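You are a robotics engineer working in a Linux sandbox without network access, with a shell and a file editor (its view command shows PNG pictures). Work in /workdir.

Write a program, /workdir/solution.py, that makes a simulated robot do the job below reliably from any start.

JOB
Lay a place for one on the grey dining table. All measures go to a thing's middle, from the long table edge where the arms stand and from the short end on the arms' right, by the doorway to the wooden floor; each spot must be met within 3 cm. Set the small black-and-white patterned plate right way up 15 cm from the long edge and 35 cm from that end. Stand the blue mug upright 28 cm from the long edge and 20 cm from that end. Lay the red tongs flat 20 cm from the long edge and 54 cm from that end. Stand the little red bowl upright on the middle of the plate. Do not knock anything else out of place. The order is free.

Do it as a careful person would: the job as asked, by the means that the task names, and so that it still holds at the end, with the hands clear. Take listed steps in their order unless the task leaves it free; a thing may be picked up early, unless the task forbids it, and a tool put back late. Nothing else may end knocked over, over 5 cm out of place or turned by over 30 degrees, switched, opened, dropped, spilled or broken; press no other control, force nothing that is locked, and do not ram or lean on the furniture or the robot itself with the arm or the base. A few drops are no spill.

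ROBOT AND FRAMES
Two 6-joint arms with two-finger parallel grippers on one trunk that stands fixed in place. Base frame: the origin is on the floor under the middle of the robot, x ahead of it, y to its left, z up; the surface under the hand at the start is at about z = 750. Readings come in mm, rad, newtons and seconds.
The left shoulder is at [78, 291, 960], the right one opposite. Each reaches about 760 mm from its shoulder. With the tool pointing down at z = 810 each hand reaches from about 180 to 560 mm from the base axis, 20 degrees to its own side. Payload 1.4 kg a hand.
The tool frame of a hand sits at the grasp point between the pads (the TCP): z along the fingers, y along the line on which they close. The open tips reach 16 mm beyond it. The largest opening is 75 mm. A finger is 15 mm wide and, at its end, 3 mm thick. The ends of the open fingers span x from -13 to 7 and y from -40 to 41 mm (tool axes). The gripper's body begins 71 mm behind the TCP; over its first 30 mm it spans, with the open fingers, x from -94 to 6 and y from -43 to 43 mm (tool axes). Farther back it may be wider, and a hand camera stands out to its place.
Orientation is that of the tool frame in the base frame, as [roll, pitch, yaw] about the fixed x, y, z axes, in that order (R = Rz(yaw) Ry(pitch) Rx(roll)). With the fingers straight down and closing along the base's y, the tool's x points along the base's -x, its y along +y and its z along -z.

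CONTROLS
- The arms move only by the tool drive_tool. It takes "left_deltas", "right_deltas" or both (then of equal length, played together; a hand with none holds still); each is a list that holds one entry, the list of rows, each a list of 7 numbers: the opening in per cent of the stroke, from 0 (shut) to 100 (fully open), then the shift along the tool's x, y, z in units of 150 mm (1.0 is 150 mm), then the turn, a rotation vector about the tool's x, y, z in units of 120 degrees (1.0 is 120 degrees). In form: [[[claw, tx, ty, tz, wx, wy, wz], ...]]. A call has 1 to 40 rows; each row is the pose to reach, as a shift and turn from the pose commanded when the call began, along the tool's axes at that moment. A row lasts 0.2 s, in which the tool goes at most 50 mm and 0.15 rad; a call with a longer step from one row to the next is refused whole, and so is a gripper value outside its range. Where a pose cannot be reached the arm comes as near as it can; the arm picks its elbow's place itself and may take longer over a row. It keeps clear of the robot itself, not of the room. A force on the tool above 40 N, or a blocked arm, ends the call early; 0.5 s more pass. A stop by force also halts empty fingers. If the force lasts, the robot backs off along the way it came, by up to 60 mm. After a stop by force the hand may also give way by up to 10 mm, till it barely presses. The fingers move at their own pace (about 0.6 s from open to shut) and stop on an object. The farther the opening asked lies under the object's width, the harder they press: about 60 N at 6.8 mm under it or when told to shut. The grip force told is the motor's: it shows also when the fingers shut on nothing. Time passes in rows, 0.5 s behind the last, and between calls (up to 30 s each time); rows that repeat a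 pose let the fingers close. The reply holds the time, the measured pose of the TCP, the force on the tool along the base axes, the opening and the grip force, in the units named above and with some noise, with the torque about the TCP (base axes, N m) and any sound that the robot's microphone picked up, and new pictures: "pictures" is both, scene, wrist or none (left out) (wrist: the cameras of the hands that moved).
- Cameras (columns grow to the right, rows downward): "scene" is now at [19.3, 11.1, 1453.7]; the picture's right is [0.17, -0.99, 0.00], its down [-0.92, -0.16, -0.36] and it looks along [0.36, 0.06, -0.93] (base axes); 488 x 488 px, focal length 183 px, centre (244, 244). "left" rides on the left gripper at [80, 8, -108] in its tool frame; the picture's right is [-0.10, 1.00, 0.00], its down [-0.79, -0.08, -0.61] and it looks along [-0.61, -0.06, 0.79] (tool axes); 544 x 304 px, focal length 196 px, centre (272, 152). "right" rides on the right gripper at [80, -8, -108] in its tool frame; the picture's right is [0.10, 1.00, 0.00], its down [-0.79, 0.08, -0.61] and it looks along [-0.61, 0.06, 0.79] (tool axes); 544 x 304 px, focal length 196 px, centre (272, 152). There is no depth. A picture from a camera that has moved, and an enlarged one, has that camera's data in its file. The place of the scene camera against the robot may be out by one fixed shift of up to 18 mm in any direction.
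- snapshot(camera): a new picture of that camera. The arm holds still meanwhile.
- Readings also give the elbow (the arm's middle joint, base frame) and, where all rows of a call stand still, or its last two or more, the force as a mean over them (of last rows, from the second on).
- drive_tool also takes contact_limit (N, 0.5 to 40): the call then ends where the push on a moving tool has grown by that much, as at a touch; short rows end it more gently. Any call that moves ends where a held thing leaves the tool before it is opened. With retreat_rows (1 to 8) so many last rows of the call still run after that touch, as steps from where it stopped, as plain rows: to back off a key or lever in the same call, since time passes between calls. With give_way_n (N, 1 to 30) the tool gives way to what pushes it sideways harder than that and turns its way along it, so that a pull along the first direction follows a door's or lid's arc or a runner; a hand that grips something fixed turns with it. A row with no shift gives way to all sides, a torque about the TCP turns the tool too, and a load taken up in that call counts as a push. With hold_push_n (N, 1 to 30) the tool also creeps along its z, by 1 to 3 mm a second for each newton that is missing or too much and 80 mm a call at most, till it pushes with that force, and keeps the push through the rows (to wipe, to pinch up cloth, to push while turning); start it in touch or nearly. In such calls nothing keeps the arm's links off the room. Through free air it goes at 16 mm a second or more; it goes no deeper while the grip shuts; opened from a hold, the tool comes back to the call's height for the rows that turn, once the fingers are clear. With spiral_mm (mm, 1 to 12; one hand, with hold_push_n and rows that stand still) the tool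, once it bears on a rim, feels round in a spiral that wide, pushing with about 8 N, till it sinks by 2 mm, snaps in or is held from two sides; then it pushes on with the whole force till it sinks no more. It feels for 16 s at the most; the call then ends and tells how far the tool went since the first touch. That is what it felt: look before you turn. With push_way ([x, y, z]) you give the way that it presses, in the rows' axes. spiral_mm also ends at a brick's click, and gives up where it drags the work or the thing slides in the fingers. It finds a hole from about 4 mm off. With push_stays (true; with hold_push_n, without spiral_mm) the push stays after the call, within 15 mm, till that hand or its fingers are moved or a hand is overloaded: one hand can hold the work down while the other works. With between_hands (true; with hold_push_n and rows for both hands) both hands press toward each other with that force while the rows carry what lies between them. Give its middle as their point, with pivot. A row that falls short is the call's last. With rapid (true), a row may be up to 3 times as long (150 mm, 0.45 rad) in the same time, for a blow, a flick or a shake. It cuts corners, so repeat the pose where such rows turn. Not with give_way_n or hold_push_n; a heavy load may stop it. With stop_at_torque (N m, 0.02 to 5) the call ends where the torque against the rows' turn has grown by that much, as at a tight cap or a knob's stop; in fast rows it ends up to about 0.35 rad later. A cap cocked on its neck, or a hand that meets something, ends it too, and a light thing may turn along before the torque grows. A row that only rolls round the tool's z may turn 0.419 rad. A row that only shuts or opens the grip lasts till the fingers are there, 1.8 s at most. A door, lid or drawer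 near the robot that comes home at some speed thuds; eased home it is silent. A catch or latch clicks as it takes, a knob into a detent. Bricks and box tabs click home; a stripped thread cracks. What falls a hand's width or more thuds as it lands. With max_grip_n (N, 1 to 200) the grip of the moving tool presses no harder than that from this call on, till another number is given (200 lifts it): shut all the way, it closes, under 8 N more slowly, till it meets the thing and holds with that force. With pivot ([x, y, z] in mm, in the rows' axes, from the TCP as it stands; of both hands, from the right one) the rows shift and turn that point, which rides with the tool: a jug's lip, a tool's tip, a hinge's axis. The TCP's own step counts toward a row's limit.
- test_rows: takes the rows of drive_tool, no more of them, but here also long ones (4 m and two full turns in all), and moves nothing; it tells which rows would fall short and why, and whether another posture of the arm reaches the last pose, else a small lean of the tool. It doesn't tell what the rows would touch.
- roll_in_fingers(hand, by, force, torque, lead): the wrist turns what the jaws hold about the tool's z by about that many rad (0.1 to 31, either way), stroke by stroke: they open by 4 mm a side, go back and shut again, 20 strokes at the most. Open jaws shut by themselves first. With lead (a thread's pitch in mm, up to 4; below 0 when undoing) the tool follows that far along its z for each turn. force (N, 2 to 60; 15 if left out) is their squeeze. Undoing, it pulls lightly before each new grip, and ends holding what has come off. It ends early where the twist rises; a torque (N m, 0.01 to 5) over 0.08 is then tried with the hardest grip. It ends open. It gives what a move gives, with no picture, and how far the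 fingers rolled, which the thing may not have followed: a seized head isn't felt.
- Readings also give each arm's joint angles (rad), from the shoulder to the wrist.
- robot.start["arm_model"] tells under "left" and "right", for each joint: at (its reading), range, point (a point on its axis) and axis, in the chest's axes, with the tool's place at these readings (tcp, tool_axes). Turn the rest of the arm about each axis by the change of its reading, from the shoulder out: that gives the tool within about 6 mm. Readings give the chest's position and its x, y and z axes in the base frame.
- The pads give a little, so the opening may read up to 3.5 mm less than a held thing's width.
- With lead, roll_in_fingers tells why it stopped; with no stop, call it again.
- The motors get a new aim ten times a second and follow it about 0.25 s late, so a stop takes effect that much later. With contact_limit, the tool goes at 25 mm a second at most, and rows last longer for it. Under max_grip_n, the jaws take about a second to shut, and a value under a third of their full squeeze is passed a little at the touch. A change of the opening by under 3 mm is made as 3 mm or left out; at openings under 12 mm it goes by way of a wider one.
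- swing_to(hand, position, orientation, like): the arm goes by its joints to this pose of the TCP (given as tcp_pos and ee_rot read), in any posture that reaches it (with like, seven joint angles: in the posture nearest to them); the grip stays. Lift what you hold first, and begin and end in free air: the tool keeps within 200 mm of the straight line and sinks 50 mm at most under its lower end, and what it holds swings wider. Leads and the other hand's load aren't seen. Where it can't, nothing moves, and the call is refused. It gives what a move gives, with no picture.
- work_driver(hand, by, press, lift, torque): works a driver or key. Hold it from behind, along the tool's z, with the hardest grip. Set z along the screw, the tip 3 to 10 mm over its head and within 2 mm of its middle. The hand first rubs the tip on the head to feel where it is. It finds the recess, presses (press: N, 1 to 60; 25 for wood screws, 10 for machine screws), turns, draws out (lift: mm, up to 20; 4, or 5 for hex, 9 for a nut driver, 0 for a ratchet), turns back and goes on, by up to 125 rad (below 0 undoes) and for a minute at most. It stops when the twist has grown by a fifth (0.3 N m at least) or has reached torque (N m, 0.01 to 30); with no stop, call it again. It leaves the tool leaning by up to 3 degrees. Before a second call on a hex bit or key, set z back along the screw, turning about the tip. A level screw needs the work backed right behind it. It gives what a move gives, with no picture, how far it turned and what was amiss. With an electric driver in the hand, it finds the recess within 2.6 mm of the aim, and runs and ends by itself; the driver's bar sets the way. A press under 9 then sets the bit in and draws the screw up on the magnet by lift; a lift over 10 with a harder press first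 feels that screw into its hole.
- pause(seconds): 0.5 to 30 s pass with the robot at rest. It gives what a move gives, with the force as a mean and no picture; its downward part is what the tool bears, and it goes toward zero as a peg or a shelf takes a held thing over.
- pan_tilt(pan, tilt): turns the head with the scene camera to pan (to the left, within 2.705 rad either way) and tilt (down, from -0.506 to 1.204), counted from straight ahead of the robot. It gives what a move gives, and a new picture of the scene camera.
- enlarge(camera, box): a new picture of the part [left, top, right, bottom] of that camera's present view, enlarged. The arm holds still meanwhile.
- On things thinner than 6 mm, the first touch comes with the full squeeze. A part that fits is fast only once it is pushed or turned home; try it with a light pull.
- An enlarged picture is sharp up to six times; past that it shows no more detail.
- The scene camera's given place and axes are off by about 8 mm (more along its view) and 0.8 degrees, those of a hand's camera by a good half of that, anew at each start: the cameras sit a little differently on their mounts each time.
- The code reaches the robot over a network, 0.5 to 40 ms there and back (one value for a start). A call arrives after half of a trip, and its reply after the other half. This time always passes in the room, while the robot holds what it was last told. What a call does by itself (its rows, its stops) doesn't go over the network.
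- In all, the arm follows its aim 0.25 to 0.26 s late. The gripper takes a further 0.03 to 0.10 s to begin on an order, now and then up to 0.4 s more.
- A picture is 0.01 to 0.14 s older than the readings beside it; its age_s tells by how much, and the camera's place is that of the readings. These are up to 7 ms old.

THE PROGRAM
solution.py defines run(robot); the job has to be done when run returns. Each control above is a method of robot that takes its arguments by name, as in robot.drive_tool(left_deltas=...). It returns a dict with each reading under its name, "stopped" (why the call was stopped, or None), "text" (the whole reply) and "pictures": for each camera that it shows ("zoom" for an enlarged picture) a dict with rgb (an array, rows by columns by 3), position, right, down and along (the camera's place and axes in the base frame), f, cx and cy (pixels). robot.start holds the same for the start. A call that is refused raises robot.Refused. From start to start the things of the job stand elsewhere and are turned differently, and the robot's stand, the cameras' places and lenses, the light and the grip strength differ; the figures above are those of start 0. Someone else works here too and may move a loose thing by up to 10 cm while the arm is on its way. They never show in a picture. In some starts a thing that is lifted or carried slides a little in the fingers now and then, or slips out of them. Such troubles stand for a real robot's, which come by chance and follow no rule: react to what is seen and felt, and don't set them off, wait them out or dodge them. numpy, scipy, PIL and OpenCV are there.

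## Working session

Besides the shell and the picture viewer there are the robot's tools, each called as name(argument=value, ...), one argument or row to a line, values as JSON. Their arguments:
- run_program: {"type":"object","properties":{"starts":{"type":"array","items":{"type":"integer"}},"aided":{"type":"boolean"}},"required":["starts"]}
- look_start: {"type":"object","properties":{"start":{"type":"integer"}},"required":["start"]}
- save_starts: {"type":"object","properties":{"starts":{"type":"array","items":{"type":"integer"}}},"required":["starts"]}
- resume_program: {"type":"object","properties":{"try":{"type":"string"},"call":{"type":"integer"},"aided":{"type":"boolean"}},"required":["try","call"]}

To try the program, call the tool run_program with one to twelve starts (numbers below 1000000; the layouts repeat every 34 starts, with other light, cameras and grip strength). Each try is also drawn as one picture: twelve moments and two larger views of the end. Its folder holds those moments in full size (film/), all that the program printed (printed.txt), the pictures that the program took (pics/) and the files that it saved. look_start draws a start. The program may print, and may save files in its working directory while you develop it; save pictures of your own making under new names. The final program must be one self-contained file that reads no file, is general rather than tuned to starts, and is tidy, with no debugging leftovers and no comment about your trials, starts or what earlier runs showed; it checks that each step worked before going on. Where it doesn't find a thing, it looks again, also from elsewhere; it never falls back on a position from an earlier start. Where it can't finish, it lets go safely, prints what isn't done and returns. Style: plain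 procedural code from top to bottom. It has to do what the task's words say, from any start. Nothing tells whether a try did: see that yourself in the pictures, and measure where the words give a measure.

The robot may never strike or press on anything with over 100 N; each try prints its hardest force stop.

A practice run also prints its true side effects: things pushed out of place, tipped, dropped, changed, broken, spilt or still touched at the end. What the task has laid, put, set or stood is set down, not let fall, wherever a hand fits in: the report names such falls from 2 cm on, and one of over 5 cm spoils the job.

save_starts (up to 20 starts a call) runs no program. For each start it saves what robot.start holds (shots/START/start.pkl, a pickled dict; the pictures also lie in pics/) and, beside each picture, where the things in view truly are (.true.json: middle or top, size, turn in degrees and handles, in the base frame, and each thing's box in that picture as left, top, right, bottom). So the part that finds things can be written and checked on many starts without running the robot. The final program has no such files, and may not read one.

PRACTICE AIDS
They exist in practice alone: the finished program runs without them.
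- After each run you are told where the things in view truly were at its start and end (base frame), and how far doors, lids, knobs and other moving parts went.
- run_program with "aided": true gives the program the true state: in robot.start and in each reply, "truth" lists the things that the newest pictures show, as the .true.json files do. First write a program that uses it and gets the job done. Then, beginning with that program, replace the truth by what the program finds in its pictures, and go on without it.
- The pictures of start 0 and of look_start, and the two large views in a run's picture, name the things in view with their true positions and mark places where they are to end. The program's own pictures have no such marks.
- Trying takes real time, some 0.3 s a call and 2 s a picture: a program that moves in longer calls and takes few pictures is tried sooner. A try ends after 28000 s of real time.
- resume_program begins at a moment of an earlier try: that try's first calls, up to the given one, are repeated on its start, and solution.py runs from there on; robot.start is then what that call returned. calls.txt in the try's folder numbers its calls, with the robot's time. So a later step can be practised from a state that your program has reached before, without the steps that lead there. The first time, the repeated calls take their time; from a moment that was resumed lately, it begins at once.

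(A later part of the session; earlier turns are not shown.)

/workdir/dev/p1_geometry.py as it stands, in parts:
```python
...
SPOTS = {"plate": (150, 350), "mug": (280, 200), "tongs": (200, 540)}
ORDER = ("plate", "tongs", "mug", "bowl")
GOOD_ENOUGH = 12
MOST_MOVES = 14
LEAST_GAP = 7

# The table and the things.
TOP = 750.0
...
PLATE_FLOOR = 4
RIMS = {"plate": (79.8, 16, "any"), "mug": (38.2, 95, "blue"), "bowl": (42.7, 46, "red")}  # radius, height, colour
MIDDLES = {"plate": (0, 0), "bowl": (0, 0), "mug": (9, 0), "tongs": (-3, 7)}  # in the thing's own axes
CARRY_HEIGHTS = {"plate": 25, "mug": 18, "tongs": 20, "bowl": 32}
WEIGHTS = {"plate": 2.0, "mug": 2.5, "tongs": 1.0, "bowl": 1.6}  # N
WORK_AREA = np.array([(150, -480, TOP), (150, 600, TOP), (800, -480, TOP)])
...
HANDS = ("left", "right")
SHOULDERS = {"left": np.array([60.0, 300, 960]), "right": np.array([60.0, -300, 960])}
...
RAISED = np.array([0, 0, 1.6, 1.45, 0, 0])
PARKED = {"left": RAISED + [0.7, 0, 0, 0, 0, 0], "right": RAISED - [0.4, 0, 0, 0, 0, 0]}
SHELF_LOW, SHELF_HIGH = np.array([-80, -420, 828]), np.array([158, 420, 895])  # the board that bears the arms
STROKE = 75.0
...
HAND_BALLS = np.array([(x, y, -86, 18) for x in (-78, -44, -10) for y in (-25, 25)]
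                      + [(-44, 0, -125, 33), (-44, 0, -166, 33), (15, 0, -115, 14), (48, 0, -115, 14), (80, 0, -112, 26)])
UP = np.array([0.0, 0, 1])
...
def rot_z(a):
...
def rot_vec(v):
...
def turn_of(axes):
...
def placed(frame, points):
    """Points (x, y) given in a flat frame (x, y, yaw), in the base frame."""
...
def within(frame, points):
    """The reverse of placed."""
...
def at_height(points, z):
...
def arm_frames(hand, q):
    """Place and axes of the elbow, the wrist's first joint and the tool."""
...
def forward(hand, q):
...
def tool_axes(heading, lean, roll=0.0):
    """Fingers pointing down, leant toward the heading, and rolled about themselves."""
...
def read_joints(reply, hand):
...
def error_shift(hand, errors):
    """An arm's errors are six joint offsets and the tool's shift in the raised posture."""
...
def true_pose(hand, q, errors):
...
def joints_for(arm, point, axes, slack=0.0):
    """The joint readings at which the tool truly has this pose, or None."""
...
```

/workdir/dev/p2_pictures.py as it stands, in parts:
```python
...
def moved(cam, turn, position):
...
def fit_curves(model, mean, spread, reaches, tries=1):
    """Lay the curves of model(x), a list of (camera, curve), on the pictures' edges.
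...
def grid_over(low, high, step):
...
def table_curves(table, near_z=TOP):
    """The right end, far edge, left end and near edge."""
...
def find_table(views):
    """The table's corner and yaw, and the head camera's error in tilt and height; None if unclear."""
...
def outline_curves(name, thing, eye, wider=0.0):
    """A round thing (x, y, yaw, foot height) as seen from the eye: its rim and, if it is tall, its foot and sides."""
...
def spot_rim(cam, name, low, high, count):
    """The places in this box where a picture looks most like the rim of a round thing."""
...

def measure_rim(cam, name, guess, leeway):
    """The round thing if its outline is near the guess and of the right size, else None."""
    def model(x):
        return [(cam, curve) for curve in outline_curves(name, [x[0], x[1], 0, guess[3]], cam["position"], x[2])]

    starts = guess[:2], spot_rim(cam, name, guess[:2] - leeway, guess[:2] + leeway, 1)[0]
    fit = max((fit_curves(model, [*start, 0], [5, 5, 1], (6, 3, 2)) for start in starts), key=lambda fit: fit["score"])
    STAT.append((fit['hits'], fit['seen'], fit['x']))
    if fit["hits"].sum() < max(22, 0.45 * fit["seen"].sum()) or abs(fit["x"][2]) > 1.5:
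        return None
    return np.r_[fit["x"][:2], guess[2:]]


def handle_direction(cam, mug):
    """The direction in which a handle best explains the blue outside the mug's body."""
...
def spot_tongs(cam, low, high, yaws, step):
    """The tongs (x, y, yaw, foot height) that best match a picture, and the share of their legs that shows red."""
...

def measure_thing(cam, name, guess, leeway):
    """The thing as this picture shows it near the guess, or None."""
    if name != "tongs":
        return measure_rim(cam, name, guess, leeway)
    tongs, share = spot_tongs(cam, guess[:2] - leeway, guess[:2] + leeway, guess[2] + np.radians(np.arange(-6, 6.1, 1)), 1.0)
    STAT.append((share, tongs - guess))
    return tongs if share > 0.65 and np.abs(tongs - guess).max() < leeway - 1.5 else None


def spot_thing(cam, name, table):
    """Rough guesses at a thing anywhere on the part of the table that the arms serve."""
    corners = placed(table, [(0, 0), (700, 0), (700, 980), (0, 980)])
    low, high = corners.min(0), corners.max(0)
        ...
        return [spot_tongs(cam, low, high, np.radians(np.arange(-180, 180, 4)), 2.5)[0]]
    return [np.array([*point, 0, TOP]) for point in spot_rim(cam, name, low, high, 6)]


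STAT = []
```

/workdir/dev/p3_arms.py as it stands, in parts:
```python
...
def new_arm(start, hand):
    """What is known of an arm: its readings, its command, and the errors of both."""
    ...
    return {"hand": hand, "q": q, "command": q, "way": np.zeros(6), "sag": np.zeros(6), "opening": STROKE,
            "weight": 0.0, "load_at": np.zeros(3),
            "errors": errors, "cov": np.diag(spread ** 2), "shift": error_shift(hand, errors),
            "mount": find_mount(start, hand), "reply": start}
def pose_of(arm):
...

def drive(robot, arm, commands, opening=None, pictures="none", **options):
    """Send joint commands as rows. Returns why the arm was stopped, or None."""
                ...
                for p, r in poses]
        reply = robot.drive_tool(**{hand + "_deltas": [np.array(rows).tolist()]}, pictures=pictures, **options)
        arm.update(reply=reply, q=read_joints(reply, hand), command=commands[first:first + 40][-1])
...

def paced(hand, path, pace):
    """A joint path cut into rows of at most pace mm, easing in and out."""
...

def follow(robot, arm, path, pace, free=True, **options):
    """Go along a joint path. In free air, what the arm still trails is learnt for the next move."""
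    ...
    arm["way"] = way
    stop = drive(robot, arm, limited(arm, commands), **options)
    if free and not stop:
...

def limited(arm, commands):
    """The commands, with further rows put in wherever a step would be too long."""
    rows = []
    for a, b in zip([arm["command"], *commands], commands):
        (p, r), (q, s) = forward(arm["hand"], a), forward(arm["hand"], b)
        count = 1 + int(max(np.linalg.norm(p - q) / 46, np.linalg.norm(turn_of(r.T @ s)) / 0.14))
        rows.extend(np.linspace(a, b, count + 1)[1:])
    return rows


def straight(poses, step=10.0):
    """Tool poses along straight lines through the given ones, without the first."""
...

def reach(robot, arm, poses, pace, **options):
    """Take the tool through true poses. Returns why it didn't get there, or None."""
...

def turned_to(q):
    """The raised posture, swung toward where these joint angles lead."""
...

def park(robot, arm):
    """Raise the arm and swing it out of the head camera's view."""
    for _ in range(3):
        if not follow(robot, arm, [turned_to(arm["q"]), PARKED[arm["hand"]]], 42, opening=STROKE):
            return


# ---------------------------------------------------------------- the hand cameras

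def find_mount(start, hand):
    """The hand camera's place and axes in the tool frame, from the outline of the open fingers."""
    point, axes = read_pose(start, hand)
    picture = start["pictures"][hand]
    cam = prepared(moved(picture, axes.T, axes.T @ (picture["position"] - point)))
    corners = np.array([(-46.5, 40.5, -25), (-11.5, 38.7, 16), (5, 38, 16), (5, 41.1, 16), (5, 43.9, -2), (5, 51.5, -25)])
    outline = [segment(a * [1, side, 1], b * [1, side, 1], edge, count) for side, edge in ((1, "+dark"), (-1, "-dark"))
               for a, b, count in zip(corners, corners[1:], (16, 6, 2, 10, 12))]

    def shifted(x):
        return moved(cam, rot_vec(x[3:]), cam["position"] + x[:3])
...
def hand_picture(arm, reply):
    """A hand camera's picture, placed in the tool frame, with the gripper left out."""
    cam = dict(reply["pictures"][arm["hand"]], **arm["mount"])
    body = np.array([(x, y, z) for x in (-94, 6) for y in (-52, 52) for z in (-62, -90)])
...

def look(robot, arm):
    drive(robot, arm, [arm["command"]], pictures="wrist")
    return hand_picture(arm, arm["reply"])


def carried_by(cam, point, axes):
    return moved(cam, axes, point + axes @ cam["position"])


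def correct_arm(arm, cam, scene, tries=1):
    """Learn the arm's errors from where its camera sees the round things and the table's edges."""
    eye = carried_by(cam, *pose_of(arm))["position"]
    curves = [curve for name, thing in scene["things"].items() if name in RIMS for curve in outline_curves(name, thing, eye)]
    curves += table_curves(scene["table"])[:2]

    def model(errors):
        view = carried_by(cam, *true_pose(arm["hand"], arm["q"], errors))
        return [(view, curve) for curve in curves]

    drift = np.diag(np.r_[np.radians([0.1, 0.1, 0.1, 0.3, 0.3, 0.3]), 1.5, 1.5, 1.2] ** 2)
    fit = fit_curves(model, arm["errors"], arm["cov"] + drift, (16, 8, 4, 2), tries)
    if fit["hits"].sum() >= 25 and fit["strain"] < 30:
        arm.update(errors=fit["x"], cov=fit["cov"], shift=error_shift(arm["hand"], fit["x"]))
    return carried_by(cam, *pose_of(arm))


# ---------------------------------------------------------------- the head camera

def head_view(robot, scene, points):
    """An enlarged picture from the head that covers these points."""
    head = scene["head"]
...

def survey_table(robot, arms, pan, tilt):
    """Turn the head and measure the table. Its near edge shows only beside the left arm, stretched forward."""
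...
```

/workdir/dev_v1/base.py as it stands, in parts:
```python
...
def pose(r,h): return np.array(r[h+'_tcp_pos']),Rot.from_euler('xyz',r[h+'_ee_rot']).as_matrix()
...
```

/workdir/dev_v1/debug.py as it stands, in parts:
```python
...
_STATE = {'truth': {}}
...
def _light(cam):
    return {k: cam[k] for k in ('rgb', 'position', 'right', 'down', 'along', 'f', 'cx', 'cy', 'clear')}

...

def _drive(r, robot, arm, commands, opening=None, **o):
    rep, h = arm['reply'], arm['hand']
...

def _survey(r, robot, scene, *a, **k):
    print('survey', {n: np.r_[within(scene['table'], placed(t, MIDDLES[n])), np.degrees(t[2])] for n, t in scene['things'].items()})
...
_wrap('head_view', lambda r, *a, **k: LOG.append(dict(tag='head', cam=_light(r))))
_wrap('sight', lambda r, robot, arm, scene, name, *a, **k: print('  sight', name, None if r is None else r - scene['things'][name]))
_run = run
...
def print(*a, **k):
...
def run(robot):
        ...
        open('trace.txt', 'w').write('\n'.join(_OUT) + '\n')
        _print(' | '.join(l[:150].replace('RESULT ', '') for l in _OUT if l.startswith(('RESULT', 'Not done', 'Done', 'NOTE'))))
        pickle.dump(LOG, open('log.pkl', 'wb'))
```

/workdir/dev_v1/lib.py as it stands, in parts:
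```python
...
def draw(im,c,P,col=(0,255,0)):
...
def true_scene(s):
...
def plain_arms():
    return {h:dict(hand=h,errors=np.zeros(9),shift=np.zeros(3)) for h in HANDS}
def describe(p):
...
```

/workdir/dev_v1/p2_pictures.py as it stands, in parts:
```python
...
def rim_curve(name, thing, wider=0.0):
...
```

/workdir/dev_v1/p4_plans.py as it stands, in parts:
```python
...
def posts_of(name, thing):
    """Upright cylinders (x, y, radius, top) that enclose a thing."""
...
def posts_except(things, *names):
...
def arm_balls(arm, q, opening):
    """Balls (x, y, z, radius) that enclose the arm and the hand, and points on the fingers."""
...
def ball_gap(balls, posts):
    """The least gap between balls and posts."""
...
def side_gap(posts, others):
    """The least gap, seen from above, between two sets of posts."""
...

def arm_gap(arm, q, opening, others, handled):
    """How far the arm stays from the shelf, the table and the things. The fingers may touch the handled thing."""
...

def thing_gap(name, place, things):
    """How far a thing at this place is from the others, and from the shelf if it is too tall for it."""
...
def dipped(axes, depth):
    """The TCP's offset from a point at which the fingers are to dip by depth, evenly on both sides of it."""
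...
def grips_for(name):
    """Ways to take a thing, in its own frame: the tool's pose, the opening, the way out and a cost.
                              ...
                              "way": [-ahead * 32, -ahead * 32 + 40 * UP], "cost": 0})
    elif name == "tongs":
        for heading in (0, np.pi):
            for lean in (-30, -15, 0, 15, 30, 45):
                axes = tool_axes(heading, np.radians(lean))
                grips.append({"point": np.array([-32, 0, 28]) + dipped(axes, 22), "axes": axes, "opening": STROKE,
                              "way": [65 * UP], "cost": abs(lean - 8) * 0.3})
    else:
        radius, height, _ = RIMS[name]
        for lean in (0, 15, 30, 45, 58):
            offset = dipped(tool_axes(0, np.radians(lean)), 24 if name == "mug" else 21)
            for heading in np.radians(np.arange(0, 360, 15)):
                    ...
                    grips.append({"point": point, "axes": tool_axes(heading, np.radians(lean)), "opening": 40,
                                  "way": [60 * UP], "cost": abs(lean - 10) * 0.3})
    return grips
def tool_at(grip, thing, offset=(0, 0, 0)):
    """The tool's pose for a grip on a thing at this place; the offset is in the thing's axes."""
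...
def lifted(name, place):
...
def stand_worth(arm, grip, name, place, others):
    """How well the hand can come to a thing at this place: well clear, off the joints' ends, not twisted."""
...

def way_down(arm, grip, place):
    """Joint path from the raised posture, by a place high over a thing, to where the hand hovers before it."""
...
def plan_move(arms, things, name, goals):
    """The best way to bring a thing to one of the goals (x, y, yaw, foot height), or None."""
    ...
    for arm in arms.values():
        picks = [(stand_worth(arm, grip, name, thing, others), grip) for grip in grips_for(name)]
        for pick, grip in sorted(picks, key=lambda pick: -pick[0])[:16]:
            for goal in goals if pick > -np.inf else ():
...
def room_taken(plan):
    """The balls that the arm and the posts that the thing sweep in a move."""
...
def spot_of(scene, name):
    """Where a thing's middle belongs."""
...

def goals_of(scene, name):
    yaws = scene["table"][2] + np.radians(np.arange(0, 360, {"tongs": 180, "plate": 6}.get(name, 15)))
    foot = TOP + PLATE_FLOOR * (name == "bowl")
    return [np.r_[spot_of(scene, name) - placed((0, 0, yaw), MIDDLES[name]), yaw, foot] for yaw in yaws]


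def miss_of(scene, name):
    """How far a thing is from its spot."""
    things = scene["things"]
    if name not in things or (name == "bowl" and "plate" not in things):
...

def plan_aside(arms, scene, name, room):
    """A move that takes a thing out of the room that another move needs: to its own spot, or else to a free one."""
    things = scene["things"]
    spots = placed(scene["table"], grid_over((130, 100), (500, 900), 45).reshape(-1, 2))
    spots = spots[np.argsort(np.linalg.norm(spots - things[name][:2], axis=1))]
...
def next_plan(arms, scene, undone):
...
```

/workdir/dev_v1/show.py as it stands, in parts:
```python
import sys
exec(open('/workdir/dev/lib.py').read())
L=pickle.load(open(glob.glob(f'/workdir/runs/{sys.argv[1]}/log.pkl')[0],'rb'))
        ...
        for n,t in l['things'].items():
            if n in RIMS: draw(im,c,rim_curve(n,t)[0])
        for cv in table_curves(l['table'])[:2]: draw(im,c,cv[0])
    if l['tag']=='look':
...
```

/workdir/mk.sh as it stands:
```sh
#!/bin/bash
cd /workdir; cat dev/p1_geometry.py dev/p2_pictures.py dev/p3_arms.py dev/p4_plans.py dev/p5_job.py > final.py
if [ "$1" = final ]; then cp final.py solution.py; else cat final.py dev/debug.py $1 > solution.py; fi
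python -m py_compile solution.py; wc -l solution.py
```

```bash
cd /workdir; python - <<'E'
p='/workdir/dev/p2_pictures.py'; s=open(p).read()
s=s.replace("    STAT.append((fit['hits'], fit['seen'], fit['x']))\n","").replace("    STAT.append((share, tongs - guess))\n","").replace("\n\nSTAT = []\n","\n")
s=s.replace('''def measure_rim(cam, name, guess, leeway):
    """The round thing if its outline is near the guess and of the right size, else None."""''','''def measure_rim(cam, name, guess, share):
    """The round thing if it is near the guess, of the right size and shows this share of its outline; else None."""''')
s=s.replace("guess[:2] - leeway, guess[:2] + leeway, 1)[0]","guess[:2] - LEEWAY, guess[:2] + LEEWAY, 1)[0]").replace("max(22, 0.45 * fit","max(22, share * fit")
a=s.index('def measure_thing('); b=s.index('def spot_thing(')
s=s[:a]+'''def measure_thing(cam, name, guess, share):
    """The thing as this picture shows it near the guess, or None."""
    if name != "tongs":
        return measure_rim(cam, name, guess, share)
    tongs, red = spot_tongs(cam, guess[:2] - LEEWAY, guess[:2] + LEEWAY, guess[2] + np.radians(np.arange(-6, 6.1, 1)), 1.0)
    return tongs if red > 0.65 and np.abs(tongs - guess).max() < LEEWAY - 1.5 else None


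'''+s[b:]
s=s.replace("spot_rim(cam, name, low, high, 6)]","spot_rim(cam, name, low, high, 4)]")
open(p,'w').write(s.rstrip('\n')+'\n\n\n')

p='/workdir/dev/p1_geometry.py'; s=open(p).read()
s=s.replace('''GOOD_ENOUGH = 12
MOST_MOVES = 14
LEAST_GAP = 7
''','''GOOD_ENOUGH = 12  # a thing farther than this from its spot is moved
STILL_GOOD = 20  # the same, once it has been in place or was set there twice
MOST_MOVES = 20
LEAST_GAP = 7  # kept between the arm or its load and everything else
LEEWAY = 16  # how far from a guess a thing is sought
''')
s=s.replace('''WEIGHTS = {''','''HELD_GAPS = {"plate": (1.5, 10), "mug": (2.5, 16), "tongs": (8, 25), "bowl": (2.5, 16)}  # what the fingers read on it
WEIGHTS = {''')
s=s.replace('''SHELF_LOW, SHELF_HIGH =''','''HEAD_POSES = ((0.2, 1.05), (0.1, 0.95), (0.35, 1.15))  # pan, tilt
SHELF_LOW, SHELF_HIGH =''')
open(p,'w').write(s)

p='/workdir/dev/p3_arms.py'; s=open(p).read()
s=s.replace('''"weight": 0.0, "load_at": np.zeros(3),
''','''"weight": 0.0, "load_at": np.zeros(3), "failed": [],
''')
a=s.index('        reply = robot.drive_tool('); b=s.index('def paced(')
s=s[:a]+'''        try:
            reply = robot.drive_tool(**{hand + "_deltas": [np.array(rows).tolist()]}, pictures=pictures)
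        except robot.Refused as refusal:
            return str(refusal)
        arm.update(reply=reply, q=read_joints(reply, hand), command=commands[first:first + 40][-1])
        if reply["stopped"] or "out of reach" in reply["text"]:
            arm.update(command=arm["q"], way=np.zeros(6), sag=np.zeros(6))
            return reply["stopped"] or "the arm fell short"
    return None


'''+s[b:]
s=s.replace('opening=None, pictures="none", **options):','opening=None, pictures="none"):')
s=s.replace('def follow(robot, arm, path, pace, free=True, **options):','def follow(robot, arm, path, pace, free=True, opening=None):').replace('limited(arm, commands), **options)','limited(arm, commands), opening)')
a=s.index('def limited('); b=s.index('def straight(')
s=s[:a]+'''def limited(arm, commands):
    """The commands, with further rows put in wherever a step would be too long."""
    rows = []
    for a, b in zip([arm["command"], *commands], commands):
        (p, r), (q, s) = forward(arm["hand"], a), forward(arm["hand"], b)
        steps = max(np.linalg.norm(p - q) / 46, np.linalg.norm(turn_of(r.T @ s)) / 0.14)
        rows.extend(np.linspace(a, b, 2 if steps < 1 else int(1.5 * steps) + 2)[1:])
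    return rows


'''+s[b:]
a=s.index('def reach('); b=s.index('def turned_to(')
s=s[:a]+'''def reach(robot, arm, poses, pace, free=True):
    """Take the tool through true poses, as far as it gets. Returns why it didn't get there, or None."""
    path = [joints_for(arm, *pose, slack=0.05) for pose in straight([pose_of(arm), *poses])]
    stop = follow(robot, arm, [q for q in path if q is not None] or [arm["q"]], pace, free)
    return stop or ("it is out of reach" if path[-1] is None else None)


def settle(robot, arm, pose, tolerance):
    """Work off what the tool trails behind a pose. Returns what went wrong, or None."""
    for _ in range(3):
        if np.linalg.norm(pose_of(arm)[0] - pose[0]) < tolerance:
            break
        stop = reach(robot, arm, [pose], 8)
        if stop:
            return stop
    return "the hand is held up" if np.linalg.norm(pose_of(arm)[0] - pose[0]) > tolerance + 6 else None


def set_fingers(robot, arm, opening):
    """Open or shut the fingers with the arm at rest."""
    drive(robot, arm, [arm["command"]] * 4, opening)


def holds(arm, name):
    least, most = HELD_GAPS[name]
    return arm["opening"] == 0 and least < arm["reply"][arm["hand"] + "_finger_gap"] < most


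'''+s[b:]
a=s.index('def park('); b=s.index('# ---------------------------------------------------------------- the hand cameras')
s=s[:a]+'''def park(robot, arm):
    """Raise the arm and swing it out of the head camera's view.

    Rows count from the robot's own last command, which a stop leaves unknown; swing_to makes it known again.
    """
    hand = arm["hand"]
    for _ in range(3):
        if not follow(robot, arm, [turned_to(arm["q"]), PARKED[hand]], 42, opening=STROKE):
            break
    point, axes = forward(hand, PARKED[hand])
    try:
        reply = robot.swing_to(hand=hand, position=point.tolist(), like=list(arm["reply"][hand + "_joint angles"]),
                               orientation=Rotation.from_matrix(axes).as_euler("xyz").tolist())
    except robot.Refused:
        return
    arm.update(reply=reply, q=read_joints(reply, hand), command=PARKED[hand])


'''+s[b:]
s=s.replace('''cam = dict(reply["pictures"][arm["hand"]], **arm["mount"])''','''cam = dict(reply["pictures"][arm["hand"]], **arm["mount"], q=read_joints(reply, arm["hand"]))''')
a=s.index('def look('); b=s.index('# ---------------------------------------------------------------- the head camera')
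s=s[:a]+'''def look(robot, arm):
    """A new picture from the hand's camera, with the readings that go with it."""
    drive(robot, arm, [arm["command"]], pictures="wrist")
    return hand_picture(arm, arm["reply"])


def in_room(arm, cam, errors):
    """A hand camera's picture, placed in the base frame."""
    point, axes = true_pose(arm["hand"], cam["q"], errors)
    return moved(cam, axes, point + axes @ cam["position"])


def correct_arm(arm, cam, scene, tries):
    """Learn the arm's errors from where its camera sees the round things and the table's edges."""
    eye = in_room(arm, cam, arm["errors"])["position"]
    curves = [curve for name, thing in scene["things"].items() if name in RIMS for curve in outline_curves(name, thing, eye)]
    curves += table_curves(scene["table"])[:2]

    def model(errors):
        view = in_room(arm, cam, errors)
        return [(view, curve) for curve in curves]

    drift = np.diag(np.r_[np.radians([0.1, 0.1, 0.1, 0.3, 0.3, 0.3]), 1.5, 1.5, 1.2] ** 2)
    fit = fit_curves(model, arm["errors"], arm["cov"] + drift, (16, 8, 4, 2), tries)
    if fit["hits"].sum() >= 25 and fit["strain"] < 30:
        arm.update(errors=fit["x"], cov=fit["cov"], shift=error_shift(arm["hand"], fit["x"]))
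    return in_room(arm, cam, arm["errors"])


'''+s[b:]
s=s.replace('# ---------------------------------------------------------------- the head camera','# ---------------------------------------------------------------- surveying the table')
a=s.index('def survey_table(')
s=s[:a]+'''def survey_table(robot, arms):
    """Turn the head and measure the table; None if that fails in every head pose.

    The table's near edge shows only beside the left arm, and only when that is stretched forward.
    """
    for pan, tilt in HEAD_POSES:
        follow(robot, arms["left"], [np.array([-0.15, 0.55, 1.15, 1.2, 0, 0])], 42)
        scene = {"head": robot.pan_tilt(pan=pan, tilt=tilt)["pictures"]["scene"], "tilt": np.eye(3), "rise": 0.0}
        views = [head_view(robot, scene, at_height(corners, TOP))
                 for corners in ([(100, -900), (100, 1500), (1500, -900)], [(100, 500), (300, 1000), (100, 1000)])]
        park(robot, arms["left"])
        table = find_table(views + [head_view(robot, scene, WORK_AREA)])
        if table is not None:
            return dict(scene, table=table[:3], tilt=rot_vec([table[3], table[4], 0]), rise=table[5], things={})
    return None


def confirm_thing(cam, name, guess, things):
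    """The thing, if this picture clearly shows it near the guess; else None."""
    on_plate = name == "bowl" and "plate" in things and np.linalg.norm((guess - things["plate"])[:2]) < RIMS["plate"][0]
    thing = measure_thing(cam, name, np.r_[guess[:3], TOP + PLATE_FLOOR * on_plate], 0.45)
    if thing is not None and name == "mug":
        thing[2] = handle_direction(cam, thing)
    return thing


def find_from_head(robot, scene, name, guesses):
    for guess in guesses:
        close = head_view(robot, scene, at_height(guess[:2] + [(-170, -170), (170, 170), (-170, 170)], TOP + 25))
        thing = confirm_thing(close, name, guess, scene["things"])
        if thing is not None:
            return thing
    return None


def find_from_hand(robot, arm, scene, name):
    """Swing a raised hand over the table and search its camera's pictures."""
    found = []
    for heading in (0.5, -0.2, -0.9) if arm["hand"] == "left" else (-0.2, 0.4, 0.9):
        if not found:
            follow(robot, arm, [RAISED + [heading, 0, 0, 0, 0, 0]], 42)
            view = correct_arm(arm, look(robot, arm), scene, 10)
            things = [confirm_thing(view, name, guess, scene["things"]) for guess in spot_thing(view, name, scene["table"])]
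            found = [thing for thing in things if thing is not None]
    park(robot, arm)
    return found[0] if found else None


def survey_things(robot, arms, scene):
    """Find each thing anew, with both arms parked: where it should be, else anywhere, else with the hands' cameras."""
    expected, scene["things"], overview = scene["things"], {}, None
    for name in ORDER:
        thing = find_from_head(robot, scene, name, [expected[name]] if name in expected else [])
        if thing is None:
            overview = overview or head_view(robot, scene, WORK_AREA)
            thing = find_from_head(robot, scene, name, spot_thing(overview, name, scene["table"]))
        if thing is not None:
            scene["things"][name] = thing
    for name in ORDER:
        for arm in arms.values():
            thing = None if name in scene["things"] else find_from_hand(robot, arm, scene, name)
            if thing is not None:
                scene["things"][name] = thing


'''
open(p,'w').write(s)

p='/workdir/dev/p4_plans.py'; s=open(p).read()
a=s.index('def arm_gap('); b=s.index('def thing_gap(')
s=s[:a]+'''def own_gap(arm, q, balls):
    """How far the hand stays from the margins that the robot keeps round its shelf and its upper arm."""
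    centres, radii, shoulder = balls[:, :3] - arm["errors"][6:], balls[:, 3], SHOULDERS[arm["hand"]]
    from_shelf = np.linalg.norm(np.maximum(np.maximum(SHELF_LOW - centres, centres - SHELF_HIGH), 0), axis=1) - radii
    column = np.vstack([np.linspace(shoulder - 65 * UP, shoulder, 3), np.linspace(shoulder, arm_frames(arm["hand"], q)[0][0], 8)])
    from_column = np.linalg.norm(centres[:, None] - column, axis=-1).min(1) - radii
    return min(from_shelf.min() - 20, from_column[:len(HAND_BALLS)].min() - 48)


def arm_gap(arm, q, opening, others, handled):
    """How far the arm stays from the robot, the table and the things. The fingers may touch the handled thing."""
    body, fingers = arm_balls(arm, q, opening)
    balls = np.vstack([body, fingers])
    mug_handle = handled[1:] if len(handled) == 3 else handled[:0]
    return min(ball_gap(balls, others), ball_gap(body, handled), ball_gap(fingers, mug_handle),
               own_gap(arm, q, balls), (body[:, 2] - body[:, 3]).min() - TOP + 8)


'''+s[b:]
s=s.replace('''"way": [65 * UP], "cost"''','''"way": [34 * UP, 65 * UP], "cost"''')
s=s.replace('''        for lean in (0, 15, 30, 45, 58):
            offset = dipped(tool_axes(0, np.radians(lean)), 24 if name == "mug" else 21)''','''        for lean, depth in ((0, 21), (15, 21), (30, 21), (45, 21), (52, 20), (57, 17), (61, 14)):
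            offset = dipped(tool_axes(0, np.radians(lean)), depth + 3 * (name == "mug"))''')
s=s.replace('''"way": [60 * UP], "cost"''','''"way": [32 * UP, 60 * UP], "cost"''')
s=s.replace('''def way_down(''','''def times_failed(arm, point, axes):
    """How often a grip much like this one has gone wrong."""
    return sum(np.linalg.norm(point - p) < 25 and np.linalg.norm(turn_of(axes.T @ r)) < 0.3 for p, r in arm["failed"])


def way_down(''')
s=s.replace('''        picks = [(stand_worth(arm, grip, name, thing, others), grip) for grip in grips_for(name)]
''','''        picks = [(stand_worth(arm, grip, name, thing, others) - 12 * times_failed(arm, *tool_at(grip, thing)), grip)
                 for grip in grips_for(name)]
''')
s=s.replace('grid_over((130, 100), (500, 900), 45)','grid_over((130, 100), (450, 900), 45)')
open(p,'w').write(s)
E
cat > dev/p5_job.py <<'E'
# ---------------------------------------------------------------- doing a move

def sight(robot, arm, scene, name, guess, tries):
    """Correct the arm by its camera. Returns the thing as that shows it, or None if it isn't at the guess."""
    return measure_thing(correct_arm(arm, look(robot, arm), scene, tries), name, guess, 0.28)


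def approach(robot, scene, plan):
    """Bring the open fingers round a thing, looking at it after each step. Returns what went wrong, or None."""
    arm, name, grip = plan["arm"], plan["name"], plan["grip"]
    stop = follow(robot, arm, way_down(arm, grip, plan["start"])[:2], 42, opening=grip["opening"])
    if stop:
        return stop
    correct_arm(arm, look(robot, arm), scene, 10)
    for offset, pace, tolerance in zip((*grip["way"][::-1], np.zeros(3)), (20, 12, 10), (6, 3, 2.5)):
        stop = reach(robot, arm, [tool_at(grip, plan["start"], offset)], pace)
        if stop:
            return stop
        seen = sight(robot, arm, scene, name, plan["start"], 3)
        if seen is None:
            return "it is no longer there"
        if offset.any():
            plan["start"] = seen
        stop = settle(robot, arm, tool_at(grip, plan["start"], offset), tolerance)
        if stop:
            return stop
    return None


def lift(robot, plan):
    """Shut the fingers and lift the thing a little. Returns what went wrong, or None."""
    arm, name = plan["arm"], plan["name"]
    set_fingers(robot, arm, 0)
    if not holds(arm, name):
        return "the fingers missed it"
    point, axes = pose_of(arm)
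    arm.update(weight=WEIGHTS[name], load_at=axes.T @ (at_height(plan["start"][:2], point[2]) - point), empty_sag=arm["sag"])
    return carry(robot, plan, [plan["start"]], 8)


def carry(robot, plan, places, pace):
    """Carry the thing over these places. Returns what went wrong, or None."""
    arm, name = plan["arm"], plan["name"]
    poses = [tool_at(plan["grip"], lifted(name, place)) for place in places]
    stop = reach(robot, arm, poses, pace) or settle(robot, arm, poses[-1], 4)
    return stop or (None if holds(arm, name) else "it slipped out")


def nearest_free_place(plan, things):
    """The place on the route where the thing can be set down soonest."""
    name, hand_at = plan["name"], pose_of(plan["arm"])[0]
    free = [place for place in plan["route"] if side_gap(posts_of(name, place), posts_except(things, name)) > 0]
    return min([plan["start"], *free, plan["route"][-1]], key=lambda place: np.linalg.norm(tool_at(plan["grip"], place)[0] - hand_at))


def lower(robot, plan, place):
    """Lower the thing till the table takes its weight."""
    arm, grip = plan["arm"], plan["grip"]
    reach(robot, arm, [tool_at(grip, place, 2 * UP)], 5, free=False)
    arm.update(weight=0.0, sag=arm["empty_sag"])
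    if holds(arm, plan["name"]):
        reach(robot, arm, [tool_at(grip, place, -2 * UP)], 5, free=False)


def let_go(robot, plan):
    """Open the fingers, back out along the grip's way and park the arm."""
    arm, grip = plan["arm"], plan["grip"]
    arm["weight"] = 0.0
    set_fingers(robot, arm, grip["opening"])
    point, axes = pose_of(arm)
    turn = axes @ grip["axes"].T
    heading = rot_z(np.arctan2(turn[1, 0] - turn[0, 1], turn[0, 0] + turn[1, 1]))
    reach(robot, arm, [(point + heading @ offset, axes) for offset in grip["way"]], 12, free=False)
    high = joints_for(arm, point + heading @ grip["way"][-1] + 70 * UP, axes)
    if high is not None:
        follow(robot, arm, [high], 25)
    park(robot, arm)


def move_thing(robot, scene, plan):
    """Carry out a planned move; whatever happens, it ends with the hand empty and parked. Returns what went wrong."""
    arm, name = plan["arm"], plan["name"]
    trouble = approach(robot, scene, plan) or lift(robot, plan) or carry(robot, plan, plan["route"], 18)
    if holds(arm, name):
        place = nearest_free_place(plan, scene["things"]) if trouble else plan["route"][-1]
        if trouble:
            carry(robot, plan, [place], 10)
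        lower(robot, plan, place)
        scene["things"][name] = place
    let_go(robot, plan)
    if trouble:
        arm["failed"].append(tool_at(plan["grip"], plan["start"]))
    return trouble


def run(robot):
    arms = {hand: new_arm(robot.start, hand) for hand in HANDS}
    park(robot, arms["right"])
    scene = survey_table(robot, arms)
    if scene is None:
        print("Not done: the table's edges were not found, so nothing was moved.")
        return
    survey_things(robot, arms, scene)
    for arm in arms.values():
        correct_arm(arm, hand_picture(arm, robot.start), scene, 20)

    times_set = dict.fromkeys(ORDER, 0)
    allowed = dict.fromkeys(ORDER, GOOD_ENOUGH)
    for _ in range(MOST_MOVES):
        for name in ORDER:
            if miss_of(scene, name) <= GOOD_ENOUGH or times_set[name] >= 2:
                allowed[name] = STILL_GOOD
        plan = next_plan(arms, scene, [name for name in ORDER if miss_of(scene, name) > allowed[name]])
        if plan is None:
            break
        name = plan["name"]
        trouble = move_thing(robot, scene, plan)
        print(f"{name}: {trouble or 'set down'}")
        times_set[name] += not trouble and miss_of(scene, name) <= GOOD_ENOUGH
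        survey_things(robot, arms, scene)

    misses = {name: miss_of(scene, name) for name in ORDER}
    undone = [f"{name} " + (f"is {miss:.0f} mm from its spot" if miss < np.inf else "or its spot was not found")
              for name, miss in misses.items() if miss > STILL_GOOD]
    if undone:
        print("Not done:", "; ".join(undone))
    else:
        print("Done. Millimetres off:", ", ".join(f"{name} {miss:.0f}" for name, miss in misses.items()))
E
python - <<'E'
p='/workdir/dev/debug.py'; s=open(p).read()
s=s.replace("def _drive(r, robot, arm, commands, opening=None, **o):","def _drive(r, robot, arm, commands, opening=None, *a, **o):")
s=s.replace("def _survey(r, robot, scene, *a, **k):","def _survey(r, robot, arms, scene, *a, **k):")
s=s.replace("lambda r, robot, arm, scene, name, *a, **k: print('  sight', name, None if r is None else r - scene['things'][name]))","lambda r, robot, arm, scene, name, *a, **k: print('  sight', name, None if r is None else r - scene['things'][name], _STATE['fit']['hits'].sum(), _STATE['fit']['seen'].sum()))\n_wrap('park', lambda r, robot, arm: print('   parked', arm['hand'][0], np.degrees(arm['command'] - arm['q']), 'sag', np.degrees(arm['sag'])))\n_wrap('find_from_hand', lambda r, robot, arm, scene, name: print('NOTE hand search', arm['hand'], name, r))")
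s=s.replace("l.startswith(('RESULT', 'Not done', 'Done', 'NOTE'))","l.startswith(('plate:', 'mug:', 'bowl:', 'tongs:', 'Not done', 'Done', 'NOTE'))")
s=s.replace("'f', 'cx', 'cy', 'clear')}","'f', 'cx', 'cy', 'clear', 'q') if k in cam}")
open(p,'w').write(s)
p='/workdir/dev/show.py'; s=open(p).read()
s=s.replace("if n in RIMS: draw(im,c,rim_curve(n,t)[0])","if n in RIMS:\n                for cv in outline_curves(n,t,c['position']): draw(im,c,cv[0])")
open(p,'w').write(s)
p='/workdir/dev/lib.py'; s=open(p).read()
s=s.replace("shift=np.zeros(3))","shift=np.zeros(3),failed=[])")
open(p,'w').write(s)
E
./mk.sh; nproc; time python dev/tp.py
```

```text
1189 solution.py
2
0 plate:l 50 | tongs:l 71 | mug:r 75 | bowl:l 34 LEFT: [] 1.2s
1 tongs*:l 72 | plate:l 65 | tongs:l 70 | mug:r 81 | bowl:r 40 LEFT: [] 1.7s
2 tongs*:l 78 | plate:l 65 | tongs:l 70 | mug:r 46 | bowl:r 38 LEFT: [] 1.4s
3 tongs*:l 78 | plate:l 63 | tongs:l 67 | mug:r 81 | bowl:r 37 LEFT: [] 1.9s
4 plate:r 60 | tongs:l 79 | mug:r 81 | bowl:l 33 LEFT: [] 1.2s
5 plate:r 66 | tongs:l 76 | mug:r 79 | bowl:r 47 LEFT: [] 1.1s
6 mug*:r 63 | plate:r 61 | tongs:l 64 | mug:r 78 | bowl:r 42 LEFT: [] 2.1s
7 plate:r 67 | tongs:l 74 | mug:r 77 | bowl:r 40 LEFT: [] 1.0s
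8 tongs*:l 71 | plate:l 65 | tongs:l 60 | mug:r 80 | bowl:r 43 LEFT: [] 1.9s
9 tongs*:l 78 | plate:l 62 | tongs:l 68 | mug:r 77 | bowl:r 42 LEFT: [] 1.9s
10 mug:r 80 | mug:r 87 | mug:r 87 | mug:r 87 | mug:r 87 | mug:r 87 | mug:r 87 | mug:r 87 LEFT: ['plate', 'tongs', 'bowl'] 78.6s
11 tongs*:l 61 | plate:l 67 | tongs:l 77 | mug:r 72 | bowl:l 20 LEFT: [] 1.5s
12 plate:r 63 | tongs:l 60 | mug:r 80 | bowl:l 41 LEFT: [] 1.1s
13 tongs*:l 65 | plate:l 63 | tongs:l 54 | mug:r 53 | bowl:l 48 LEFT: [] 1.3s
14 plate:l 57 | tongs:l 73 | mug:r 75 | bowl:r 40 LEFT: [] 1.2s
15 tongs*:l 77 | plate:l 65 | tongs:l 66 | mug:r 80 | bowl:l 36 LEFT: [] 1.7s
16 tongs*:l 71 | plate:l 64 | tongs:l 67 | mug:r 80 | bowl:r 43 LEFT: [] 1.6s
17 plate:l 54 | tongs:l 73 | mug:r 82 | bowl:r 34 LEFT: [] 1.2s
18 plate:l 35 | tongs:l 79 | mug:r 72 | bowl:l 31 LEFT: [] 0.9s
19 tongs*:l 81 | plate:l 66 | tongs:l 69 | mug:r 61 | bowl:l 33 LEFT: [] 1.5s
20 tongs*:l 53 | plate:l 66 | tongs:l 69 | mug:r 82 | bowl:r 43 LEFT: [] 1.7s
21 tongs*:l 78 | plate:l 62 | mug:r 54 | bowl:r 37 LEFT: ['tongs'] 1.6s
22 plate:r 60 | tongs:l 73 | mug:r 72 | bowl:r 24 LEFT: [] 1.6s
23 plate:l 42 | tongs:l 75 | mug:r 72 | bowl:r 35 LEFT: [] 1.1s
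24 plate:l 59 | tongs:l 75 | mug:r 83 | bowl:r 29 LEFT: [] 1.0s
25 plate:r 63 | tongs:l 73 | mug:r 75 | bowl:r 39 LEFT: [] 1.0s
26 plate:r 60 | tongs:l 74 | mug:r 82 | bowl:r 34 LEFT: [] 1.0s
27 tongs*:l 65 | plate:l 63 | tongs:l 67 | mug:r 51 | bowl:l 43 LEFT: [] 1.5s
28 plate:l 60 | tongs:l 72 | mug:r 78 | bowl:r 46 LEFT: [] 1.0s
29 tongs*:l 76 | plate:l 65 | tongs:l 56 | mug:r 52 | bowl:r 46 LEFT: [] 1.4s
30 tongs*:l 79 | plate:l 67 | tongs:l 70 | mug:r 78 | bowl:l 44 LEFT: [] 1.8s
31 plate:r 65 | tongs:l 73 | mug:r 80 | bowl:l 37 LEFT: [] 1.2s
32 tongs*:l 59 | plate:l 63 | tongs:l 67 | mug:r 79 | bowl:r 57 LEFT: [] 1.8s
33 plate:r 63 | tongs:l 73 | mug:r 79 | bowl:r 42 LEFT: [] 1.1s
real	2m5.182s
user	2m4.088s
sys	0m1.108s
```

```bash
cd /workdir; cat > dev/t1.py <<'E'
exec(open('/workdir/dev/lib.py').read())
arms=plain_arms()
for s in (10,21):
    sc=true_scene(s); print(s,sc['table'],{n:t[:2] for n,t in sc['things'].items()},{n:spot_of(sc,n) for n in SPOTS})
    th=sc['things']
    for name in ('plate','tongs'):
      for h,arm in arms.items():
        for lab,pl in (('start',th[name]),('goal',goals_of(sc,name)[0])):
            for oth in (posts_except(th,name),posts_except({},name)):
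                w=[stand_worth(arm,g,name,pl,oth) for g in grips_for(name)]
                print(name,h,lab,len(oth),int(np.isfinite(w).sum()),end=' | ')
        print()
sc=true_scene(21); arm=arms['left']; pl=goals_of(sc,'tongs')[0]
for g in grips_for('tongs')[:6]:
    q=joints_for(arm,*tool_at(g,pl))
    if q is not None:
        b,f=arm_balls(arm,q,75); print(np.degrees(q),own_gap(arm,q,np.vstack([b,f])))
E
python dev/t1.py
```

```text
10 [ 170.5 -440.     0. ] {'plate': array([430.,  50.]), 'bowl': array([610.,  -5.]), 'mug': array([ 346.1, -298. ]), 'tongs': array([464., 170.])} {'plate': array([320.5, -90. ]), 'mug': array([ 450.5, -240. ]), 'tongs': array([370.5, 100. ])}
plate left start 17 1 | plate left start 0 10 | plate left goal 17 8 | plate left goal 0 8 | 
plate right start 17 13 | plate right start 0 13 | plate right goal 17 0 | plate right goal 0 6 | 
tongs left start 5 0 | tongs left start 0 4 | tongs left goal 5 0 | tongs left goal 0 4 | 
tongs right start 5 0 | tongs right start 0 0 | tongs right goal 5 0 | tongs right goal 0 2 | 
21 [ 120.5 -390.     0. ] {'plate': array([376., 130.]), 'bowl': array([610., -60.]), 'mug': array([ 234.1, -212. ]), 'tongs': array([456., 331.])} {'plate': array([270.5, -40. ]), 'mug': array([ 400.5, -190. ]), 'tongs': array([320.5, 150. ])}
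plate left start 17 0 | plate left start 0 7 | plate left goal 17 6 | plate left goal 0 6 | 
plate right start 17 8 | plate right start 0 10 | plate right goal 17 0 | plate right goal 0 5 | 
tongs left start 5 4 | tongs left start 0 4 | tongs left goal 5 0 | tongs left goal 0 2 | 
tongs right start 5 0 | tongs right start 0 0 | tongs right goal 5 0 | tongs right goal 0 2 | 
[-25.5  47.8  99.5  60.1  12.5 -22.5] 51.56644133807693
[-27.3  36.8 111.2  45.4   6.8 -26.5] 26.224420416069762
[-30.8  25.9 125.   29.   -0.  -30.8] -4.456896551724071
[-35.2  17.  137.6  13.1  -8.6 -34.3] -27.078688286976245
[-41.   11.7 149.4  -4.6 -19.1 -37. ] -43.47888063152976
[-47.9  13.3 159.6 -26.8 -31.6 -38. ] -16.020740496675813
```

```bash
cd /workdir; python - <<'E'
p='/workdir/dev/p4_plans.py'; s=open(p).read()
a=s.index('    elif name == "tongs":\n        for heading'); b=s.index('    else:\n        radius, height, _ = RIMS[name]')
s=s[:a]+'''    elif name == "tongs":
        for along, opening, cost in ((-32, 68, 0), (5, 75, 8), (-65, 56, 8)):
            for heading in (0, np.pi):
                for lean in (-30, -15, 0, 15, 30, 45):
                    axes = tool_axes(heading, np.radians(lean))
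                    grips.append({"point": np.array([along, 0, 28]) + dipped(axes, 22), "axes": axes, "opening": opening,
                                  "way": [34 * UP, 65 * UP], "cost": cost + abs(lean - 8) * 0.3})
'''+s[b:]
a=s.index('def goals_of('); b=s.index('def miss_of(')
s=s[:a]+'''def goals_of(scene, name):
    """The places that put a thing's middle on its spot. The tongs lie about square to the table's edge."""
    degrees = (0, 180, -15, 15, 165, 195) if name == "tongs" else np.arange(0, 360, 6 if name == "plate" else 15)
    foot = TOP + PLATE_FLOOR * (name == "bowl")
    return [np.r_[spot_of(scene, name) - placed((0, 0, yaw), MIDDLES[name]), yaw, foot]
            for yaw in scene["table"][2] + np.radians(degrees)]


'''+s[b:]
a=s.index('def plan_aside(')
s=s[:a]+'''def free_places(scene, name, turns):
    """Places where a thing could stand for a while, well away from the others; the nearest come first."""
    thing, others = scene["things"][name], posts_except(scene["things"], name)
    spots = placed(scene["table"], grid_over((130, 100), (450, 900), 45).reshape(-1, 2))
    spots = spots[np.argsort(np.linalg.norm(spots - thing[:2], axis=1))]
    places = [np.r_[spot, thing[2] + turn, TOP] for spot in spots for turn in turns]
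    return [place for place in places if side_gap(posts_of(name, place), others) > 25]


def out_of_room(name, place, room):
    return min(ball_gap(room[0], posts_of(name, place)), side_gap(room[1], posts_of(name, place))) > 30


def plan_aside(arms, scene, name, room):
    """A move that takes a thing out of the room that another move needs: to its own spot, or else to a free one."""
    things = scene["things"]
    if out_of_room(name, things[name], room):
        return None
    for goals in ([] if name == "bowl" else goals_of(scene, name), free_places(scene, name, (0, 0.4, -0.4))):
        plan = plan_move(arms, things, name, [goal for goal in goals if out_of_room(name, goal, room)][:60])
        if plan:
            return plan
    return None


def plan_directly(arms, scene, name):
    return plan_move(arms, scene["things"], name, goals_of(scene, name))


def plan_making_room(arms, scene, name):
    """A move of another thing that stands in this one's way."""
    things = scene["things"]
    others = [other for other in ("tongs", "mug", "bowl", "plate") if other in things and other != name]
    for hindering in (group for count in (1, 2, 3) for group in combinations(others, count)):
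        rest = {key: thing for key, thing in things.items() if key not in hindering}
        wanted = plan_move(arms, rest, name, goals_of(scene, name))
        for other in hindering if wanted else ():
            plan = plan_aside(arms, scene, other, room_taken(wanted))
            if plan:
                return plan
    return None


def plan_halfway(arms, scene, name):
    """A move to a free place from which another grip, or the other arm, can take the thing to its spot."""
    things, spot = scene["things"], spot_of(scene, name)
    places = free_places(scene, name, (0, 0.6, -0.6))
    places.sort(key=lambda place: np.linalg.norm(place[:2] - (spot + things[name][:2]) / 2))
    for place in places[:150:5]:
        plan = plan_move(arms, things, name, [place])
        if plan and plan_move(arms, dict(things, **{name: place}), name, goals_of(scene, name)):
            return plan
    return None


def next_plan(arms, scene, undone):
    """The next move toward bringing these things to their spots, or None if there is none."""
    for name in undone:
        if miss_of(scene, name) < np.inf and not (name == "bowl" and "plate" in undone):
            for planner in (plan_directly, plan_making_room, plan_halfway):
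                plan = planner(arms, scene, name)
                if plan:
                    return plan
    return None


'''
open(p,'w').write(s)
E
cat > dev/tp.py <<'E'
import sys
exec(open('/workdir/dev/lib.py').read())
lo,hi=int(sys.argv[1]),int(sys.argv[2]); quiet=len(sys.argv)>3
for seed in range(lo,hi):
    s=seed%34; rng=np.random.default_rng(seed)
    sc=true_scene(s); arms=plain_arms(); out=[]; t0=time.time(); when=-1
    if seed>=34:
        sh=np.r_[rng.normal(size=2)*7,0]; when=rng.integers(0,4)
        sc['table'][:2]+=sh[:2]
        for t in sc['things'].values(): t[:2]+=sh[:2]
        for h,a in arms.items():
            a['errors']=np.r_[np.radians([0.6,0.3,0.5,1.6,1.3,2.0])*rng.normal(size=6)+np.radians([0,0,.6,0,0,0]),sh+rng.normal(size=3)*3]; a['shift']=error_shift(h,a['errors'])
    for k in range(12):
        und=[n for n in ORDER if miss_of(sc,n)>12]
        p=next_plan(arms,sc,und)
        if not p: break
        n=p['name']
        if k==when and n!='bowl':
            for _ in range(100):
                a=rng.uniform(0,6.3); new=sc['things'][n]+np.r_[rng.uniform(60,100)*np.array([np.cos(a),np.sin(a)]),rng.uniform(-.44,.44),0]
                P=posts_of(n,new); w=within(sc['table'],P)
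                if thing_gap(n,new,sc['things'])>8 and (w-P[:,2:3]).min()>0: break
            sc['things'][n]=new; out.append(f'[{n} moved to {new[:2]}]'); continue
        sc['things'][n]=p['route'][-1]+np.r_[rng.normal(size=2)*3*(seed>=34),0,0]
        out.append(f"{n}{'' if miss_of(sc,n)<12 else '*'}:{p['arm']['hand'][0]} {p['value']:.0f}")
    if not quiet or und or len(out)>7: print(seed,s,' | '.join(out),'LEFT:',und,f'{time.time()-t0:.1f}s',flush=True)
    if und: pickle.dump((sc,arms),open(f'/workdir/pics/stuck{seed}.pkl','wb'))
E
export OMP_NUM_THREADS=1; (python dev/tp.py 0 34 > /tmp/a.txt; python dev/tp.py 34 102 q >> /tmp/a.txt) & python dev/tp.py 102 204 q > /tmp/b.txt; wait; cat /tmp/a.txt /tmp/b.txt | cut -c1-200
```

```text
0 0 plate:l 50 | tongs:l 71 | mug:r 75 | bowl:l 34 LEFT: [] 1.2s
1 1 tongs*:l 72 | plate:l 65 | tongs:l 70 | mug:r 81 | bowl:r 40 LEFT: [] 2.1s
2 2 tongs*:l 78 | plate:l 65 | tongs:l 70 | mug:r 46 | bowl:r 38 LEFT: [] 1.9s
3 3 tongs*:l 78 | plate:l 63 | tongs:l 67 | mug:r 81 | bowl:r 37 LEFT: [] 2.2s
4 4 plate:r 60 | tongs:l 79 | mug:r 81 | bowl:l 33 LEFT: [] 1.3s
5 5 plate:r 66 | tongs:l 76 | mug:r 79 | bowl:r 47 LEFT: [] 1.1s
6 6 tongs*:l 42 | plate:l 62 | tongs:l 51 | mug:r 75 | bowl:l 40 LEFT: [] 1.7s
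7 7 plate:r 67 | tongs:l 74 | mug:r 77 | bowl:r 40 LEFT: [] 1.1s
8 8 tongs*:l 71 | plate:l 65 | tongs:l 69 | mug:r 80 | bowl:r 43 LEFT: [] 2.0s
9 9 tongs*:l 79 | plate:l 62 | tongs:l 67 | mug:r 77 | bowl:r 42 LEFT: [] 2.0s
10 10 tongs*:l 39 | plate:l 65 | tongs:l 69 | mug:r 80 | bowl:r 34 LEFT: [] 1.9s
11 11 tongs*:l 64 | plate:l 67 | tongs:l 77 | mug:r 72 | bowl:l 20 LEFT: [] 1.8s
12 12 plate:r 63 | tongs:l 63 | mug:r 80 | bowl:l 41 LEFT: [] 1.1s
13 13 tongs*:l 65 | plate:l 63 | tongs:l 56 | mug:r 53 | bowl:l 48 LEFT: [] 1.6s
14 14 plate:l 57 | tongs:l 73 | mug:r 75 | bowl:r 40 LEFT: [] 1.2s
15 15 tongs*:l 78 | plate:l 65 | tongs:l 69 | mug:r 80 | bowl:l 36 LEFT: [] 2.2s
16 16 tongs*:l 75 | plate:l 64 | tongs:l 69 | mug:r 80 | bowl:r 43 LEFT: [] 2.0s
17 17 plate:l 54 | tongs:l 73 | mug:r 82 | bowl:r 34 LEFT: [] 1.2s
18 18 plate:l 35 | tongs:l 79 | mug:r 72 | bowl:l 31 LEFT: [] 1.0s
19 19 tongs*:l 81 | plate:l 66 | tongs:l 69 | mug:r 61 | bowl:l 33 LEFT: [] 2.0s
20 20 tongs*:l 56 | plate:l 66 | tongs:l 69 | mug:r 82 | bowl:r 43 LEFT: [] 2.2s
21 21 tongs*:l 78 | plate:l 62 | tongs:l 50 | mug:r 54 | bowl:r 37 LEFT: [] 1.8s
22 22 plate:r 60 | tongs:l 73 | mug:r 72 | bowl:r 24 LEFT: [] 1.7s
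23 23 plate:l 42 | tongs:l 75 | mug:r 72 | bowl:r 35 LEFT: [] 1.2s
24 24 plate:l 59 | tongs:l 75 | mug:r 83 | bowl:r 29 LEFT: [] 1.1s
25 25 plate:r 63 | tongs:l 73 | mug:r 75 | bowl:r 39 LEFT: [] 1.1s
26 26 plate:r 60 | tongs:l 74 | mug:r 82 | bowl:r 34 LEFT: [] 1.1s
27 27 tongs*:l 68 | plate:l 63 | tongs:l 67 | mug:r 51 | bowl:l 43 LEFT: [] 1.9s
28 28 plate:l 60 | tongs:l 72 | mug:r 78 | bowl:r 46 LEFT: [] 1.1s
29 29 tongs*:l 76 | plate:l 65 | tongs:l 58 | mug:r 52 | bowl:r 46 LEFT: [] 1.8s
30 30 tongs*:l 79 | plate:l 67 | tongs:l 70 | mug:r 78 | bowl:l 44 LEFT: [] 2.3s
31 31 plate:r 65 | tongs:l 73 | mug:r 80 | bowl:l 37 LEFT: [] 1.2s
32 32 tongs*:l 62 | plate:l 63 | tongs:l 69 | mug:r 79 | bowl:r 57 LEFT: [] 2.0s
33 33 plate:r 63 | tongs:l 73 | mug:r 79 | bowl:r 42 LEFT: [] 1.1s
47 13 tongs*:l 67 | [plate moved to [309.9 202.4]] | tongs*:l 64 | plate:l 60 | tongs*:l 73 | tongs:l 65 | mug:r 50 | bowl:l 46 LEFT: [] 2.5s
```

```bash
cd /workdir; ./mk.sh; ls runs/010_start0 | head -20
```

```text
1217 solution.py
calls.txt
film
film.png
log.pkl
pics
printed.txt
solution.py
trace.txt
```

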